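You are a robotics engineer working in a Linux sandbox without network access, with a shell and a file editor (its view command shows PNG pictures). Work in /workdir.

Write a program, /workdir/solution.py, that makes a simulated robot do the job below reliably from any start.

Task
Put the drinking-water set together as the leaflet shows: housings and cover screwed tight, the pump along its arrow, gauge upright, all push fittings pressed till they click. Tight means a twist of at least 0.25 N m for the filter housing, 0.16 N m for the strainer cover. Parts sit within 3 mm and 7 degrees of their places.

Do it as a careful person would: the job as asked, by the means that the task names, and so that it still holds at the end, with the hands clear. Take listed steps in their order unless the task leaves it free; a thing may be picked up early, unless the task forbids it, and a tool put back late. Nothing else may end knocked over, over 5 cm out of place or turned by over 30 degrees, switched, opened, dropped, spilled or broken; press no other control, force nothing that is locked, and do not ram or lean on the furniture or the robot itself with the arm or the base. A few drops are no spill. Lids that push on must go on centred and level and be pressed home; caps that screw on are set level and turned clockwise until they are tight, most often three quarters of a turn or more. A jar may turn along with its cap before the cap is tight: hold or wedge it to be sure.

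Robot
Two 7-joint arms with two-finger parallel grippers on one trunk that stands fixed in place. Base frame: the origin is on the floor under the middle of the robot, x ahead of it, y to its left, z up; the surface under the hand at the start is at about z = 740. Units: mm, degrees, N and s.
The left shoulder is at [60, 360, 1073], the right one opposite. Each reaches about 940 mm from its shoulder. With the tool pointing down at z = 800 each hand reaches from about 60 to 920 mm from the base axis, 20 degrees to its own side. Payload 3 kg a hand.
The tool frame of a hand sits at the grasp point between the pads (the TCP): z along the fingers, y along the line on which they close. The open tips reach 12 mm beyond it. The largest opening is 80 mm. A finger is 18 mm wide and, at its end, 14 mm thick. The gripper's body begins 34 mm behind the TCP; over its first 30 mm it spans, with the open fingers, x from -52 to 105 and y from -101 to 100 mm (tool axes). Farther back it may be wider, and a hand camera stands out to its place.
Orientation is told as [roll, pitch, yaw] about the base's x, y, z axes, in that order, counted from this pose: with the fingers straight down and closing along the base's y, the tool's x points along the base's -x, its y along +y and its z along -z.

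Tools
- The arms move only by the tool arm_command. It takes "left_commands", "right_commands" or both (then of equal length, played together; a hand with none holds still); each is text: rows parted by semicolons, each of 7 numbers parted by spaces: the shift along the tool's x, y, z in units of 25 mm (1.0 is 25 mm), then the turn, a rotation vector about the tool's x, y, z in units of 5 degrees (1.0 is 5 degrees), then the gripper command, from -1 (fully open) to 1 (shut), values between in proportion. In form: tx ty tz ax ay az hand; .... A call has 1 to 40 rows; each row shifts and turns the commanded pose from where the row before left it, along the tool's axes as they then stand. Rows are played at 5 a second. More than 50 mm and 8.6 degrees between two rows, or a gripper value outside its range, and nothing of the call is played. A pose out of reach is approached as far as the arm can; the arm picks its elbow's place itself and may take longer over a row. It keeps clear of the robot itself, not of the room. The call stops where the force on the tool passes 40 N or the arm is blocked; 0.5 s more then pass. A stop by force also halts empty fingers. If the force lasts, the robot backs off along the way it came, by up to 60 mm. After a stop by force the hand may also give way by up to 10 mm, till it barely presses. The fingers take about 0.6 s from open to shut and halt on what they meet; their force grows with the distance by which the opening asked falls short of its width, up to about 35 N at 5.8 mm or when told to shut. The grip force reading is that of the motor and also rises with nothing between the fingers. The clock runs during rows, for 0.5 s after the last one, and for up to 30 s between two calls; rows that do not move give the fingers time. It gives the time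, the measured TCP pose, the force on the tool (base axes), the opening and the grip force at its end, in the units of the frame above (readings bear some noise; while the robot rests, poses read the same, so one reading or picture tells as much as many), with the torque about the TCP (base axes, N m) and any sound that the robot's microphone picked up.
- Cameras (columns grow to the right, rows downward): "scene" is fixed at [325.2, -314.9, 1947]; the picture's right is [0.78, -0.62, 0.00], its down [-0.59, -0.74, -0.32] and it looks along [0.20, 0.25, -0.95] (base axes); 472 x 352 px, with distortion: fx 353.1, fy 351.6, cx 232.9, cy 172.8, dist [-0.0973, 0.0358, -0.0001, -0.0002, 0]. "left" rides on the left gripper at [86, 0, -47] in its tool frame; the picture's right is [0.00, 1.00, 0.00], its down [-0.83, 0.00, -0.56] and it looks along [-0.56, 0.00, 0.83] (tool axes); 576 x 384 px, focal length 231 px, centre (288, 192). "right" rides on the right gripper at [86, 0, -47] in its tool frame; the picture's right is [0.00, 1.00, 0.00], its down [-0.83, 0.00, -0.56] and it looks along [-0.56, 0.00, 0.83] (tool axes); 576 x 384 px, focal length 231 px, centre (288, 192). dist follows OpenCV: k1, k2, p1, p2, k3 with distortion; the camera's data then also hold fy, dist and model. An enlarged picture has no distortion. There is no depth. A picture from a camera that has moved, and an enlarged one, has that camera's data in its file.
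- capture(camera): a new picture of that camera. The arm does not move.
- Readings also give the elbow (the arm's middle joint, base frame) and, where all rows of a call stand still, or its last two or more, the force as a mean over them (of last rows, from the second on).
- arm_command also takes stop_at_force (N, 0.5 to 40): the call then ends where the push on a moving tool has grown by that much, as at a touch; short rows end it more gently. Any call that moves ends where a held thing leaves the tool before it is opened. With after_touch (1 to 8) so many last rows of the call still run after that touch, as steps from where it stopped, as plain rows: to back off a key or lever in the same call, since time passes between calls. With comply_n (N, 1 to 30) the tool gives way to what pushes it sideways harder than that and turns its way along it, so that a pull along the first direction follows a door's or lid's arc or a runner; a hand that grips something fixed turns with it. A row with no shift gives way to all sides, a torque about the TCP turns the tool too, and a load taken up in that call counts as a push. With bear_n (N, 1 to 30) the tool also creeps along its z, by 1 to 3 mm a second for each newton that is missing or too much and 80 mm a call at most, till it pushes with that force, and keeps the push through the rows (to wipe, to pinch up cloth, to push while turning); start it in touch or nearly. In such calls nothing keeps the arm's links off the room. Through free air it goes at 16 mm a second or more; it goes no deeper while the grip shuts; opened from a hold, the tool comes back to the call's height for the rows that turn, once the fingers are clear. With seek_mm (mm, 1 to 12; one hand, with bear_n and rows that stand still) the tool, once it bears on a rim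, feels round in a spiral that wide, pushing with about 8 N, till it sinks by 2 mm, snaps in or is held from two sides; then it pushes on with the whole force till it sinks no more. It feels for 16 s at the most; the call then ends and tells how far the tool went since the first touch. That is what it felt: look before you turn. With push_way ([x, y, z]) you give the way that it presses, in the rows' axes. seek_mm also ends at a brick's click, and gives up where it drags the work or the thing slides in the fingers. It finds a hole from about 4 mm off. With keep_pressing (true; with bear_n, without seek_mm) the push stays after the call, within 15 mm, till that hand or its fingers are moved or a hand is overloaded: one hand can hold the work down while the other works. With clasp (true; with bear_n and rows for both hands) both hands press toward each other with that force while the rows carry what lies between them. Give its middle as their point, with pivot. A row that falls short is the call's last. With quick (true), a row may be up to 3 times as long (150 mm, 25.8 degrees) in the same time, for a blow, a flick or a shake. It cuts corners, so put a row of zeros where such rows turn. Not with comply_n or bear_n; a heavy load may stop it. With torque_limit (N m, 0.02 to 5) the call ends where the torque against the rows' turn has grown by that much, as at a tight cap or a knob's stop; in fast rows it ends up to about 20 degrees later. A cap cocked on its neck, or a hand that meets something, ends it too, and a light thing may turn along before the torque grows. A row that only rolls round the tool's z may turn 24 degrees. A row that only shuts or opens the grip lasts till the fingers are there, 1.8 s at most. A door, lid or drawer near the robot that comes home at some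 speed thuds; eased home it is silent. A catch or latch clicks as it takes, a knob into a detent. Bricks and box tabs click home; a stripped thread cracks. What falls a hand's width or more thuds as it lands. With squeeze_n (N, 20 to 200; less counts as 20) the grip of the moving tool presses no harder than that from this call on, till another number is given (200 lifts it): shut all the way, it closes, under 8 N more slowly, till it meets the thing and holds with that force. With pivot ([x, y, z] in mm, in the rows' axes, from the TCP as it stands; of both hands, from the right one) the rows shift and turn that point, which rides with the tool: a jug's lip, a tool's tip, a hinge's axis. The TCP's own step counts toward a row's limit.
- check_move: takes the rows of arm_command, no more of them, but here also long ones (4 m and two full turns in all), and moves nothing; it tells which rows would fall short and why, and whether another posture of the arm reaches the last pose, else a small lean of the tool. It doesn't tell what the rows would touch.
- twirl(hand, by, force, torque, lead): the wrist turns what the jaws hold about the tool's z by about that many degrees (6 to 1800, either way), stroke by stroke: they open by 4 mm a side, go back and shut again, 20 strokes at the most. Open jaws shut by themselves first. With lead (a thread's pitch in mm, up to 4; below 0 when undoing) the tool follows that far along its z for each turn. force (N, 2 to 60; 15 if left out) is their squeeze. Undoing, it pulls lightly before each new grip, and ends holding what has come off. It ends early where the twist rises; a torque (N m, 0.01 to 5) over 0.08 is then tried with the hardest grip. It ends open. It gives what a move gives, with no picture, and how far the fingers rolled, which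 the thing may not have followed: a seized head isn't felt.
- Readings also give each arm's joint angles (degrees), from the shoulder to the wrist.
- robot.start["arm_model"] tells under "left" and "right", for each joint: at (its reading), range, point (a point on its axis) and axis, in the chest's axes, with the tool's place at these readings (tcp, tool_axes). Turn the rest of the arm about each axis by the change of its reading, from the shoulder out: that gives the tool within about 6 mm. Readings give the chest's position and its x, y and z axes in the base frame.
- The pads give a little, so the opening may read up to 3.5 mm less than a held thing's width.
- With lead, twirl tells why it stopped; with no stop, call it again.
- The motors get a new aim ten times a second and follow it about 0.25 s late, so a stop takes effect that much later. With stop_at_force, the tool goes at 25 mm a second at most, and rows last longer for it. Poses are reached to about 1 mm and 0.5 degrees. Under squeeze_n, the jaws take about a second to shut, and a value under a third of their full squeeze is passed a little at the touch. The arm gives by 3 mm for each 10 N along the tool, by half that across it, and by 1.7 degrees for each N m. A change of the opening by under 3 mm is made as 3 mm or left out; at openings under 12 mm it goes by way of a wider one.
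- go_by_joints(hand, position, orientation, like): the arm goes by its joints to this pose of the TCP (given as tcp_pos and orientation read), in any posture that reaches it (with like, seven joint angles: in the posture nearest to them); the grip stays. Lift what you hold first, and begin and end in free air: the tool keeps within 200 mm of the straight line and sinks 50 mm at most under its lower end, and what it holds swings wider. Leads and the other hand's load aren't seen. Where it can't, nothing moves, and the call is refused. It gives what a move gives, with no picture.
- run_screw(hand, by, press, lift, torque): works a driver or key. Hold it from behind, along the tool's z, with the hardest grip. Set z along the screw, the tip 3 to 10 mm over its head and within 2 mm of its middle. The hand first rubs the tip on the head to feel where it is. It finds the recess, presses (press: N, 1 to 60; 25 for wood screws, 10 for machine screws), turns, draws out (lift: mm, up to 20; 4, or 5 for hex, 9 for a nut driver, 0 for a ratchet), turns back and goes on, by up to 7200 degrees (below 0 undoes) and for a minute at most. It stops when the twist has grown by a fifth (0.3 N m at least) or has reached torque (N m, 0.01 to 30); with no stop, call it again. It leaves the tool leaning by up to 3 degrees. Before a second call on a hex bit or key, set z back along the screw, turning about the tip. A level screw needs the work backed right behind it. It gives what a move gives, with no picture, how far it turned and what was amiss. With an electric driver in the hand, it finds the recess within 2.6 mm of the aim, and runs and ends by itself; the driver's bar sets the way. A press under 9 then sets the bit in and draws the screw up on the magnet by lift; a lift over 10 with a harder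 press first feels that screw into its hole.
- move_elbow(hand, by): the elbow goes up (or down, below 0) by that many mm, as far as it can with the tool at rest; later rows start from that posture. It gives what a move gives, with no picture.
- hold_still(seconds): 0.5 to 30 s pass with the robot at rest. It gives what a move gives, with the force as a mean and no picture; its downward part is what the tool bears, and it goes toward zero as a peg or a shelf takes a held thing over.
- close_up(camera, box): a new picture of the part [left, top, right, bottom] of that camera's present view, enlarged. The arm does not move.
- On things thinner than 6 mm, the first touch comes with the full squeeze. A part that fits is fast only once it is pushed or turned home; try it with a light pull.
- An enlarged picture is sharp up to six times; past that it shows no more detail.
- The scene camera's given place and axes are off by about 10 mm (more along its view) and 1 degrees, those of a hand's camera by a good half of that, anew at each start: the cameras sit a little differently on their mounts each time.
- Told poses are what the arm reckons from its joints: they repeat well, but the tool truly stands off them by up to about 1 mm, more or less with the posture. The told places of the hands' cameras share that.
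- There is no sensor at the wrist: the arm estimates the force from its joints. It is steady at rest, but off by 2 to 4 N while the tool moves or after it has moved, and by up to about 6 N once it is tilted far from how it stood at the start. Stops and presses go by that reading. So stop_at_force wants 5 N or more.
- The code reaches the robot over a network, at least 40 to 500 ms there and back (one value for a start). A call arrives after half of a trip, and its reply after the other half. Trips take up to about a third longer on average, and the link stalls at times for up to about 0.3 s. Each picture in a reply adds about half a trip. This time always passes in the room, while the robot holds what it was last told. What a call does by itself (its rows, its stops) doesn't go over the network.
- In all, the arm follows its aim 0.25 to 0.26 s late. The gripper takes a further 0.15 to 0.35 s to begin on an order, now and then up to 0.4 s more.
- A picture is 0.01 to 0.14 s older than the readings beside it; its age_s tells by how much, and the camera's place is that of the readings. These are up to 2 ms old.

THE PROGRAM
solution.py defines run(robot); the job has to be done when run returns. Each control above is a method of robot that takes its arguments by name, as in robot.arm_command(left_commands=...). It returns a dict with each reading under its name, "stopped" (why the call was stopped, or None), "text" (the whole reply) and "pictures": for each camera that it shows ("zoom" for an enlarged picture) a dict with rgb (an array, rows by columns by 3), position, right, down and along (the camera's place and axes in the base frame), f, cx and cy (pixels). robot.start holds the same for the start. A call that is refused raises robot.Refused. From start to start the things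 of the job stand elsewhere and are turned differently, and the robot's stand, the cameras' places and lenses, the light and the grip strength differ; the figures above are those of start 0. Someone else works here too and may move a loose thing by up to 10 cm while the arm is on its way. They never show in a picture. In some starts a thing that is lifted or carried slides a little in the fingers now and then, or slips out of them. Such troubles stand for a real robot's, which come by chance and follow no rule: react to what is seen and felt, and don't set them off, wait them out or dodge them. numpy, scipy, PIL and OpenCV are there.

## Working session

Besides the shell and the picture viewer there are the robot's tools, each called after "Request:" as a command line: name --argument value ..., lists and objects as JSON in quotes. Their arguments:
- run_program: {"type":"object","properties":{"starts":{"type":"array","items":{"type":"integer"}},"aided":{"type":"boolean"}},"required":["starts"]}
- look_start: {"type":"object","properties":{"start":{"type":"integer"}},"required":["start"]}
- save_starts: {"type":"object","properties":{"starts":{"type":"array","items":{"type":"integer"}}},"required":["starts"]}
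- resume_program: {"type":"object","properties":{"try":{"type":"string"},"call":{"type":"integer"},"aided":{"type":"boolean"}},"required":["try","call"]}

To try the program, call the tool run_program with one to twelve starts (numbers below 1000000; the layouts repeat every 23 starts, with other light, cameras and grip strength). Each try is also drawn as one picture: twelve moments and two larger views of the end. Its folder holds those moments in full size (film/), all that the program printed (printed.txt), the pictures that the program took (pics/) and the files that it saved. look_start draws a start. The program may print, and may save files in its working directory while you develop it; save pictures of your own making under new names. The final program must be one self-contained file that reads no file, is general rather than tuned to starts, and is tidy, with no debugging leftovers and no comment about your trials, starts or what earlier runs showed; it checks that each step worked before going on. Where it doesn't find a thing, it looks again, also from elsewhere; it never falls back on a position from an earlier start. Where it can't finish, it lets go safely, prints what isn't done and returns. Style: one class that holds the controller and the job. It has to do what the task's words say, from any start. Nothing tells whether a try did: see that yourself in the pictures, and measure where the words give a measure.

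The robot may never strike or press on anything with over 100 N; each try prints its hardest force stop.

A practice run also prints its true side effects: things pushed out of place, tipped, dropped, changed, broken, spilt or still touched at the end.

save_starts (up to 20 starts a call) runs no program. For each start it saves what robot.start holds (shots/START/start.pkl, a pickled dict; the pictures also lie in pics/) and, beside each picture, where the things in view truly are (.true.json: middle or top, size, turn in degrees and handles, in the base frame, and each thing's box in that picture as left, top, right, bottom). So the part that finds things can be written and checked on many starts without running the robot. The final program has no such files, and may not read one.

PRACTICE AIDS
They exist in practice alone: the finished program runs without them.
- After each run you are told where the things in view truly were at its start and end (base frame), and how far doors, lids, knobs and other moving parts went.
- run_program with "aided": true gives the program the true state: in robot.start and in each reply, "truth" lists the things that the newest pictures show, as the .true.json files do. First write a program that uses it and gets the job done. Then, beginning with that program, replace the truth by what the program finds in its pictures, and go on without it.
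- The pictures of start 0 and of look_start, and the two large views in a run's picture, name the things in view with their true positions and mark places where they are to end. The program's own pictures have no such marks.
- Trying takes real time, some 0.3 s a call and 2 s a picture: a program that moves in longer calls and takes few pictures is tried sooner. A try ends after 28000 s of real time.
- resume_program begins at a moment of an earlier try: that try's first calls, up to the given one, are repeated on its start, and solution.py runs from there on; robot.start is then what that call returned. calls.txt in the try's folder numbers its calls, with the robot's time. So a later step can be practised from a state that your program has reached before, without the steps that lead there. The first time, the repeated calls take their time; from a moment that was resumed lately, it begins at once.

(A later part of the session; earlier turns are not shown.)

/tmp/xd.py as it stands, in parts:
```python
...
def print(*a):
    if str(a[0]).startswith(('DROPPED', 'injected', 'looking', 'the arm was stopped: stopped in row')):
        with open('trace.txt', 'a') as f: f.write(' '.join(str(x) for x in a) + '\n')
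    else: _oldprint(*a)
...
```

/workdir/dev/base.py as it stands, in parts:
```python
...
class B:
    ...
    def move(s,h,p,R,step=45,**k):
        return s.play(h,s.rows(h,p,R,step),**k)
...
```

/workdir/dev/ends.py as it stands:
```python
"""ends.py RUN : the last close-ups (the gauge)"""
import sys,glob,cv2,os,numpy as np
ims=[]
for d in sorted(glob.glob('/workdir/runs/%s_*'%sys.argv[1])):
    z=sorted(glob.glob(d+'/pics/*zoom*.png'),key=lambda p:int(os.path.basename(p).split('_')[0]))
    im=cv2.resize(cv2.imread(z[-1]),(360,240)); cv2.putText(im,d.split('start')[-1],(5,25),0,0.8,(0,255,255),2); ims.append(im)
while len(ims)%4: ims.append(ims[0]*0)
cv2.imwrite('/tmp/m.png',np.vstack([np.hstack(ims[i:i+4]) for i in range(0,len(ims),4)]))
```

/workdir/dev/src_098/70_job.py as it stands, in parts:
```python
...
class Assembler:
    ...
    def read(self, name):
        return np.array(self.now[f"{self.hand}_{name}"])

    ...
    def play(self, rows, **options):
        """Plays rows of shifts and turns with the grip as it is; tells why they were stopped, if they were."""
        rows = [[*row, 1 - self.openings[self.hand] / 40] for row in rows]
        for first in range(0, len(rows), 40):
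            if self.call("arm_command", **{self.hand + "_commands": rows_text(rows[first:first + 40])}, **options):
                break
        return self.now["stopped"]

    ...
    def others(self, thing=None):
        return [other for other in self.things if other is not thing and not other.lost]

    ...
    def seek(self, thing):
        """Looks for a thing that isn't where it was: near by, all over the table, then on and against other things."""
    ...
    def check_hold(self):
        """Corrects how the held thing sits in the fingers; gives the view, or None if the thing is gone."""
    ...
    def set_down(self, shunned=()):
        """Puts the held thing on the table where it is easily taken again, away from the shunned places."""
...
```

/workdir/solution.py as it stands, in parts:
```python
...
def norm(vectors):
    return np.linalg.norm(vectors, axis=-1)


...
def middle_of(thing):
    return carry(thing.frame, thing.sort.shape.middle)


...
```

```bash
cd /workdir && sed -n 395,845p src/70_job.py
```

```text
        return None

    # ------------------------------------------------------------ handling

    def approach(self, move, opening):
        """Comes over a thing and checks on it; gives the tool's pose for the move, or None if a new plan is needed."""
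        thing, expected, middle = move.thing, move.thing.frame, middle_of(move.thing)
        self.use(move.hand)
        self.go(shifted(backed_off(move.tool), 35 * Z), opening)
        spread = (4, 4, 2, 3, 3, 5) if thing.askew else (4, 4, 0.7, 0.3, 0.3, 5)
        if not self.measure(thing, spread, strictness=0.6 if thing.faint else 1.0 if thing.askew else 1.4):
            self.seek(thing)
            thing.faint = norm(middle_of(thing) - middle) < 8
            return None
        tool = thing.frame @ inverse(expected) @ move.tool
        leeway = (5, 7) if self.can_reach(tool[None], opening, self.others(thing))[0] else (1.2, 1.5)
        return tool if is_near(expected, thing.frame, *leeway) else None

    def shove(self, push):
        """Pushes a thing along the table and looks where it has got to."""
        tool = self.approach(push, push.opening)
        if tool is None:
            return
        tool = pose(np.append(tool[:2, 3], push.tool[2, 3]), push.tool[:3, :3])
        self.line(shifted(tool, 60 * Z))
        self.line(tool, 5, stop_at_force=10)
        if self.tool()[2, 3] < tool[2, 3] + 3:
            way = push.end[:3, 3] - push.tool[:3, 3]
            self.line(shifted(self.tool(), way), 4, stop_at_force=14)
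            self.line(shifted(self.tool(), -4 * unit(way)))
            push.thing.frame = push.target
        self.line(shifted(self.tool(), 70 * Z))
        self.seek(push.thing)

    def pluck(self, move):
        """Lifts a thing out of a tight place onto the table and looks how it lies there."""
        move.thing.stuck = 0
        if self.take(move):
            self.set_down()
            self.seek(move.thing)

    def straddle(self, thing, tool):
        """Brings the open fingers down round a thing, beside a flat one till they touch; tells whether it could."""
        self.line(backed_off(tool))
        self.settle(backed_off(tool))
        for _ in range(2):
            if not self.line(tool, 5, stop_at_force=9):
                self.settle(tool)
                break
        there = is_near(tool, self.tool(), 3, 3)
        if there and hand_points(tool[None], self.openings[self.hand])[..., 2].min() > hull_of(thing)[:, 2].max() - 5:
            self.line(shifted(tool, -5 * Z), 2, stop_at_force=6)
            return self.tool()[2, 3] < tool[2, 3] + 1
        return there

    def take(self, leg):
        """Picks a thing up; tells whether it is held. Jaws that have shut on nothing open only up in free air."""
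        thing, hold = leg.thing, leg.hold
        tool = self.approach(leg, hold.opening)
        if tool is None:
            return False
        thing.faint = False
        if self.straddle(thing, tool):
            grip = hold.frame @ pose((inverse(tool) @ self.tool())[:3, 3] * (1, 0, 1))
            self.jaws(hold.shut, squeeze_n=thing.sort.squeeze)
            if abs(self.read("grip_width") - hold.width + 1) < hold.leeway:
                self.held, thing.askew = Record(thing=thing, grip=grip, width=self.read("grip_width")), False
                self.travel(backed_off(self.tool(), 15), 5)
                return True
            if self.read("grip_width") > 3:
                self.jaws(hold.opening)
        thing.failed.append(tool)
        self.line(backed_off(self.tool()))
        return False

    def is_empty(self):
        return self.read("grip_width") < self.held.width - 6

    def check_hold(self):
        """Corrects how the held thing sits in the fingers; gives the view, or None if the thing is gone."""
        thing, tool, in_hand = self.held.thing, self.tool(), inverse(self.held.grip)
        sort, thing.frame = thing.sort, tool @ in_hand
        if self.is_empty():
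            return None
        view = self.zoom(middle_of(thing) - 12.5 * Z, 1.15 * sort.shape.reach + 20.5, thing)
        squash = np.diag([1, self.held.width / (2 * sort.solids[0].half[0]) if sort is RING else 1, 1, 1])
        fit = fit_held(view, sort, tool, in_hand @ squash, thing.lead)
        if sort is RING and fit.score < 0.4:
            return None
        if fit.score > sort.plain:
            thing.frame = fit.frame @ inverse(squash)
            self.held.grip = inverse(thing.frame) @ tool
        return view

    def replan_held(self, leg, lay):
        """Plans the rest of a carry anew, for the thing as it now sits in the fingers."""
        sort = leg.thing.sort
        holds = [altered(leg.hold, frame=self.held.grip)] + sort.holds
        starting = np.where(np.arange(2 * len(holds)) == len(holds) * HANDS.index(self.hand), 0, np.inf)
        new = plan_leg(self.others(leg.thing), sort, holds, starting, self.goal_of(leg.step), lay)
        if new is None:
            raise RuntimeError(f"the {sort.name} sits badly in the fingers")
        leg.hold, leg.last, leg.target = new.hold, new.last, new.target

    def bring(self, leg):
        """Carries a thing to its place or to a spot on the table; tells whether it is at its place."""
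        thing, step, misses = leg.thing, leg.step, 0
        if not self.take(leg):
            return False
        for _ in range(8):
            hover = step.entry + 8 - step.release if leg.last else 20
            self.go(shifted(leg.target @ self.held.grip, hover * Z))
            view = self.check_hold()
            if view is None:
                raise RuntimeError(f"the {thing.sort.name} has slipped out")
            if not is_near(leg.hold.frame, self.held.grip, 5, 5):
                self.replan_held(leg, lay=not leg.last)
                continue
            target = self.seat_error(view, step, thing) @ leg.target if leg.last else leg.target
            put = self.slip_on if leg.last and thing.sort is RING else self.lower
            short = put(target @ self.held.grip, hover, feel=misses > 0)
            if self.is_empty():
                raise RuntimeError(f"the {thing.sort.name} has slipped out")
            if short < 3 or not leg.last:
                thing.frame = target
                self.let_go(leg.hold.release)
                return leg.last
            self.line(shifted(target @ self.held.grip, hover * Z), 8)
            misses += 1
            self.reconsider(leg, misses, short)
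        raise RuntimeError(f"the {thing.sort.name} can't be put down")

    def reconsider(self, leg, misses, short):
        """Sends a held thing back to the table once it has stopped short of its place too often."""
        thing = leg.thing
        if misses == 2 and thing.sort.shape.clear and short > 30:
            print(f"the {thing.sort.name} seems to be upside down")
            self.held.grip, thing.lead = thing.sort.twin @ self.held.grip, 0.2
            self.replan_held(leg, lay=True)
        elif misses == 3:
            thing.doubts[leg.mode] += 6
            self.replan_held(leg, lay=True)

    def lower(self, tool, hover, feel=False):
        """Sets the held thing straight down, with feel feeling round for the way in; gives how far it fell short."""
        self.settle(shifted(tool, hover * Z))
        if hover > 40 and not self.line(shifted(tool, 14 * Z), 4, stop_at_force=8):
            self.settle(shifted(tool, 14 * Z))
        for attempt in range(2):
            if attempt and feel:
                self.bear_down(8, rows=2, seek_mm=4)
            self.line(shifted(self.tool(), (tool[2, 3] - 3 - self.tool()[2, 3]) * Z), 2, stop_at_force=7)
            if self.tool()[2, 3] < tool[2, 3] + 3:
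                break
        return self.tool()[2, 3] - tool[2, 3]

    def slip_on(self, tool, hover, feel):
        """Lets a ring grow nearly round just over its head and guides it on; gives how far it fell short."""
        short = self.lower(shifted(tool, 11 * Z), hover - 11, feel)
        if short < 3:
            self.jaws(RING_EASED)
            self.line(shifted(tool, -3 * Z), 2, stop_at_force=7)
        return short

    def let_go(self, opening):
        """Opens the jaws and leaves."""
        held, tool, self.held = self.held, self.tool(), None
        self.jaws(opening)
        if not (held.thing.sort.shape.clear and self.strip_off(held, tool)):
            self.line(backed_off(tool), 12)
        self.line(shifted(self.tool(), 25 * Z))

    def strip_off(self, held, tool):
        """Sinks the open jaws a little beside a cup and draws them back; tells whether the cup stayed behind.

        A cup that comes along on a pad is set down again, and the hand is rocked.
        """
        room = headroom(height_maps(self.others())[:1], hand_points(tool[None], self.openings[self.hand])).item()
        for angle in ROCKS:
            self.rock(held.thing, angle)
            self.line(shifted(tool, -np.clip(room - 2, 2, 8) * Z), 3, stop_at_force=9)
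            self.line(backed_off(tool), 12)
            if not self.clings(held):
                return True
            self.line(tool, 3, stop_at_force=9)
        return False

    def clings(self, held):
        """Whether a thing that was let go is seen on one of the pads."""
        thing, play = held.thing, (self.read("grip_width") - held.width) / 2
        view = self.zoom(middle_of(thing) + 15 * Z, 1.15 * thing.sort.shape.reach + 30, thing)
        frames = [thing.frame] + [self.tool() @ pose(side * play * Y) @ inverse(held.grip) for side in (-1, 1)]
        behind, *along = (fit_part([view], thing.sort, frame, (3, 3, 3, 3, 3, 3)).score for frame in frames)
        return max(along) > max(behind, 0.3)

    def rock(self, thing, angle):
        """Tilts the hand about the line of its pads to the roomier side and back; tells why it stopped, if it did."""
        tilted = hand_points(self.tool() @ pose(axes=about(1, np.array([-12, 12]))), self.openings[self.hand])
        side = (-1, 1)[headroom(height_maps(self.others(thing))[:1], tilted).argmax()]
        return angle and self.play(np.outer([side] * angle + [-side] * angle, [0, 0, 0, 0, 0.2, 0]))

    def set_down(self, shunned=()):
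        """Puts the held thing on the table where it is easily taken again, away from the shunned places."""
        thing, grip = self.held.thing, self.held.grip
        opening = min(80.0, float(self.held.width) + (38 if thing.sort is RING else 16))
        tools, extras = drop_offs(self.others(thing), thing.sort, (self.tool() @ inverse(grip))[:3, :3], grip, opening)
        extras = extras + self.own_hand() + sum(9 * ramp(norm(tools[:, :2, 3] - place), 200, 100) for place in shunned)
        self.lower(tools[self.go_to_best(tools, opening, self.others(thing), extras, above=45)], 45)
        thing.frame = self.tool() @ inverse(grip)
        self.let_go(opening)

    # ------------------------------------------------------------ making fast

    def tuck(self, thing, step):
        """Strokes a ring that hangs on its head down, a fingertip on its high side; tells whether it lies flat."""
        seat, yaws = thing.frame, np.arange(0, 360, 15)
        tools, tried = self.goal_of(step, step.seat) @ pose(17.5 * Z, about(2, yaws) @ DOWN), np.zeros(len(yaws))
        for attempt in range(12):
            view = self.zoom(seat[:3, 3], 50, thing)
            flat, hanging = fit_part([view], RING, seat, (1.5, 1.5, 1.5, 1, 1, 0.1)), fit_hanging(view, seat)
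            if flat.score > max(0.38, hanging.score) and is_near(seat, flat.frame, 3, 4):
                return True
            if hanging.score < 0.38 and attempt > 2:
                break
            high = unit(-hanging.frame[:3, 2] * (1, 1, 0))
            extras = tried + 6 * np.abs(tools[:, :3, 0] @ high)
            number = self.go_to_best(tools, 47.0, self.others(thing), extras, above=35)
            tried[number] += 2
            inward = np.clip(26.5 - ((carry(hanging.frame, RING.shape.hull) - seat[:3, 3]) @ high).max(), 1, 12)
            tool = pose(seat[:3, 3] + 17.5 * Z - inward * high, tools[number, :3, :3])
            self.settle(shifted(tool, 22 * Z))
            if self.line(shifted(tool, -2 * Z), 2, stop_at_force=9) and self.tool()[2, 3] > tool[2, 3] + 4:
                strokes = np.repeat([0, 0.7, 0, -0.7], [2, round((inward + 1.8) / 0.7), 3, 4])
                self.play(np.outer(strokes / 25, [*(high @ tool[:3, :3]), 0, 0, 0]), bear_n=16)
            self.line(shifted(self.tool(), 4 * Z))
            self.jaws(54.0)
            self.line(shifted(tool, 50 * Z), 10)
        return False

    def screw(self, thing, step):
        """Turns a cup down till it is tight, coming anew if the hand is thrown off; tells whether it is tight."""
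        hold, yaws, turned = thing.sort.holds[0], np.arange(0, 360, 10), 0.0
        tools, opening = self.goal_of(step) @ pose(axes=about(2, yaws)) @ hold.frame, hold.width + 18.0
        lowest = shifted(tools, (step.seat - step.release) * Z)
        free = headroom(height_maps(self.others(thing), filled=thing)[:1], hand_points(lowest, opening))[0] > 0
        arcs = np.array([np.abs(wrap(yaws[~free] - yaw)).min(initial=110) - 10 for yaw in yaws])
        seventh = np.array([posture(hand, lowest).joints[:, 6] for hand in HANDS])
        arcs = np.minimum(arcs, np.minimum(seventh - LIMITS[0, 6], LIMITS[1, 6] - seventh) - 35)
        extras = np.where(arcs >= 20, -arcs / 15, np.inf)
        for _ in range(5):
            number = self.go_to_best(lowest, opening, self.others(thing), extras, above=55)
            extras[:, number] += 1
            arc = arcs[HANDS.index(self.hand), number]
            view = self.zoom(carry(self.plates[self.hand], (*step.at, 20)), 110, thing)
            top = self.seat_error(view, step, thing) @ tools[number] @ pose(axes=turn(-arc * Z))
            turned, tight = self.wind(thing, step, top, 2 * arc, turned)
            self.ease_out(55)
            if tight and turned > 0.8 * step.turns:
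                return True
        return False

    def wind(self, thing, step, top, stroke, turned):
        """Comes down round a cup and turns it stroke by stroke; gives its whole turn and whether it is tight."""
        def start():
            return shifted(top, -THREAD_PITCH * min(turned, step.turns) / 360 * Z)

        opening = self.openings[self.hand]
        self.line(shifted(start(), 40 * Z))
        self.line(start(), 5, stop_at_force=9)
        while turned < 2 * step.turns and is_near(start(), self.tool(), 4, 3):
            self.settle(start())
            self.call("twirl", hand=self.hand, by=float(stroke), force=15, torque=step.torque, lead=THREAD_PITCH)
            rolled, tight = self.now.get("fingers rolled", 0), "torque asked" in str(self.now["stopped"])
            turned, self.openings[self.hand] = turned + rolled, float(self.read("grip_width"))
            caught = norm((self.tool() - top)[:2, 3]) > 3.5 and not self.recentre(thing, top, opening - 6)
            if self.openings[self.hand] < opening - 5 and not caught:
                self.jaws(opening)
            if caught or tight or rolled < 3:
                return turned, tight
            self.play(np.tile([0, 0, 0, 0, 0, -rolled / 50], (10, 1)))
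            self.line(start())
        return turned, False

    def recentre(self, thing, top, opening):
        """Brings the hand back to a cup's middle, rocking it while a pad clings; tells whether it got there."""
        self.jaws(opening)
        for angle in ROCKS:
            if self.rock(thing, angle):
                break
            way = (top - self.tool())[:3, 3] * (1, 1, 0)
            if self.read("force") @ unit(way) > -8:
                self.line(shifted(self.tool(), way), 3, stop_at_force=15)
            if norm((self.tool() - top)[:2, 3]) < 3.5:
                return True
        return False

    def press(self, thing, step):
        """Presses a fitting home with the shut fingertips; tells whether it clicked."""
        leans = [np.eye(3)] + [turn(tilt * axis) for tilt in (6, 12, 20) for axis in (X, -X, Y, -Y)]
        axes = np.array([turn(yaw * Z) @ DOWN @ lean for yaw in range(0, 360, 15) for lean in leans])
        tilts, steady = angle_between(axes[:, :, 2], -Z), True
        for point in thing.sort.presses * 2:
            if self.clicks or not steady:
                break
            top = carry(self.goal_of(step, step.seat), point)
            tools = pose(top - 12.3 * axes[:, :, 2], axes)
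            clear = headroom(height_maps([thing])[:1], hand_points(shifted(tools, 9 * Z), 0))[0] > 0
            tool = tools[self.go_to_best(tools, 0.0, self.others(thing), np.where(clear, tilts / 6, np.inf), above=20)]
            steady = self.push_home(self.seat_error(self.zoom(top - 25 * Z, 70, thing), step, thing) @ tool)
            if not steady:
                self.jaws(24.0)
            self.ease_out(25)
        return self.clicks > 0

    def push_home(self, tool):
        """Pushes ever harder till there is a click; tells whether the fingertips met the part and stayed on it."""
        self.settle(shifted(tool, 15 * Z))
        steady = self.line(shifted(tool, -8 * Z), 2, stop_at_force=6)
        for force in (16, 24, 30):
            if steady and not self.clicks:
                steady = not self.bear_down(force, rows=8) and self.read("grip_width") < 0.5
        return steady

    # ------------------------------------------------------------ the job

    def carry_out(self, move):
        """Makes a move; tells whether the thing is now at its place, or has fallen there as far as can be seen."""
        thing, start = move.thing, middle_of(move.thing)
        try:
            return move.act(move)
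        except RuntimeError as mishap:
            print(mishap)
        self.recover(move)
        thing.stuck = thing.stuck + 1 if norm(middle_of(thing) - start) < 20 else 0
        if thing.stuck > 1:
            thing.failed.append(move.tool)
        if move.last and self.is_over(thing, move.step, 20 if thing.lost else 5):
            thing.frame = move.target
            return True
        return False

    def recover(self, move):
        """Frees the hand after a mishap and looks for the thing; after a bump, also for the loose things near by."""
        place, bumped = self.tool()[:2, 3], "force" in str(self.now["stopped"])
        self.play(np.zeros((3, 6)))
        if self.held and self.check_hold():
            move.thing.doubts[move.mode] += 4
            self.set_down([place] * bumped)
        self.held = None
        self.seek(move.thing)
        for other in self.others(move.thing):
            if bumped and other.loose and norm(middle_of(other)[:2] - place) < 200:
                self.seek(other)

    def clear_the_back(self):
        """Brings forward the parts that the growing set would shut in."""
        fixed, loose = ([thing for thing in self.others() if thing.loose == wanted] for wanted in (False, True))
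        for thing in sorted(loose, key=lambda thing: -thing.sort.shape.reach):
            step = last_step(thing.sort)
            later = fixed + self.built_before(step)
            for _ in range(7):
                if thing.lost or pick_cost(later, thing) < min(pick_cost(fixed, thing), 20) + 1.5:
                    break
                move = self.next_move([thing], step, lay=True)
                if move is None:
                    break
                self.carry_out(move)

    def fetch(self, step):
        """Makes the next move toward a step; gives the part if it is then at its place.

        A ring that has fallen round a head stays there.
        """
        things = [thing for thing in self.things if thing.sort.name == step.sort.name and thing.loose]
        if step.sort is RING:
            for thing in things:
                if self.is_over(thing, step, 5):
                    thing.frame = self.goal_of(step)
                    return thing
            heads = [other for other in STEPS if other.sort is RING]
            things = [thing for thing in things if not any(self.is_over(thing, head, 5) for head in heads)]
        for sought in [None] + things:
            if sought:
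                self.seek(sought)
            move = self.next_move([thing for thing in things if not thing.lost], step)
            if move:
                return move.thing if self.carry_out(move) else None
        raise RuntimeError(f"there is no way to fetch the {step.sort.name}")

    def fasten(self, thing, step):
        """Makes a part fast that was let go at its place; tells whether it is, or gives None to have it taken again."""
        thing.sort = step.sort
        seat = thing.frame = shifted(thing.frame, (step.landing - step.release) * Z)
        if step.finish in (None, "press"):
            seen = self.measure(thing, (1.5, 1.5, 1.5, 1, 1, 2))
            if not is_near(seat, thing.frame, 4, 5) or (not seen and self.has_strayed(thing, step)):
                return None
        if step.finish is None:
            return not thing.lost
        if getattr(self, step.finish)(thing, step):
            return True
        return None if not thing.lost and self.has_strayed(thing, step) else False

    def has_strayed(self, thing, step):
        """Looks for a part and tells whether it is found away from its place."""
        self.seek(thing)
        return not (thing.lost or self.is_over(thing, step, 5))

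    def mount(self, step):
        """Does one step of the leaflet; tells whether it is sure to be done."""
        for _ in range(14):
            self.clicks = 0
            thing = self.fetch(step)
            done = thing and self.fasten(thing, step)
            if done is not None:
                thing.frame, thing.loose, thing.lost = self.goal_of(step, step.seat), False, False
                return done
        raise RuntimeError(f"the {step.sort.name} can't be brought to its place")

    def withdraw(self):
        """Sets down what the hand still holds and takes the hand away."""
        try:
            self.ease_out(25)
            if self.held:
                self.set_down()
            self.go(PARKS[self.hand])
        except (RuntimeError, self.robot.Refused) as trouble:
            print(f"the hand stays where it is: {trouble}")

    def run(self):
        """Does the leaflet's steps in their order and tells what isn't done."""
        undone = list(STEPS)
        try:
            self.survey()
            self.clear_the_back()
            for step in STEPS:
                if self.mount(step):
                    undone = [other for other in undone if other is not step]
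                    print(f"{step.sort.name}: in place")
                else:
                    print(f"{step.sort.name}: put on, but not seen or felt to be home")
        except (RuntimeError, self.robot.Refused) as trouble:
            print(f"stopped: {trouble}")
        self.withdraw()
        print("not done: " + ", ".join(step.sort.name for step in undone) if undone else "the set is together")


def run(robot):
    Assembler(robot).run()
```

```bash
cd /workdir && python3 - <<'EOF'
p='src/70_job.py'
s=open(p).read()
old='''        self.play(np.zeros((3, 6)))
        if self.held and self.check_hold():
            move.thing.doubts[move.mode] += 4
            self.set_down([place] * bumped)
        self.held = None
        self.seek(move.thing)
        for other in self.others(move.thing):
            if bumped and other.loose and norm(middle_of(other)[:2] - place) < 200:
                self.seek(other)
'''
new='''        self.unload(move, [place] * bumped)
        self.held = None
        self.seek(move.thing)
        for other in self.others(move.thing):
            if bumped and other.loose and norm(middle_of(other)[:2] - place) < 200:
                self.seek(other)

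    def unload(self, move, shunned):
        """Sets down what the hand holds, unless that slips out before or on the way."""
        for _ in range(3):
            self.play(np.zeros((3, 6)))
            if not (self.held and self.check_hold()):
                return
            move.thing.doubts[move.mode] += 4
            try:
                self.set_down(shunned)
                return
            except RuntimeError as mishap:
                print(mishap)
        raise RuntimeError(f"the {move.thing.sort.name} can't be set down")
'''
assert s.count(old)==1
open(p,'w').write(s.replace(old,new))
EOF
cat src/*.py > solution.py && python3 -m py_compile solution.py && awk 'length>120' solution.py | wc -l && md5sum solution.py && rm -rf dev/src_099 && cp -r src dev/src_099 && ls; ls runs 2>/dev/null | tail -3; pgrep -af python | head; python3 dev/ends.py 098
```

```text
0
5c1642c95cb1f44110aba6d3d62dca5b  solution.py
__pycache__
dev
pics
runs
shots
solution.py
src
start0
098_start253
098_start254
098_start255
```

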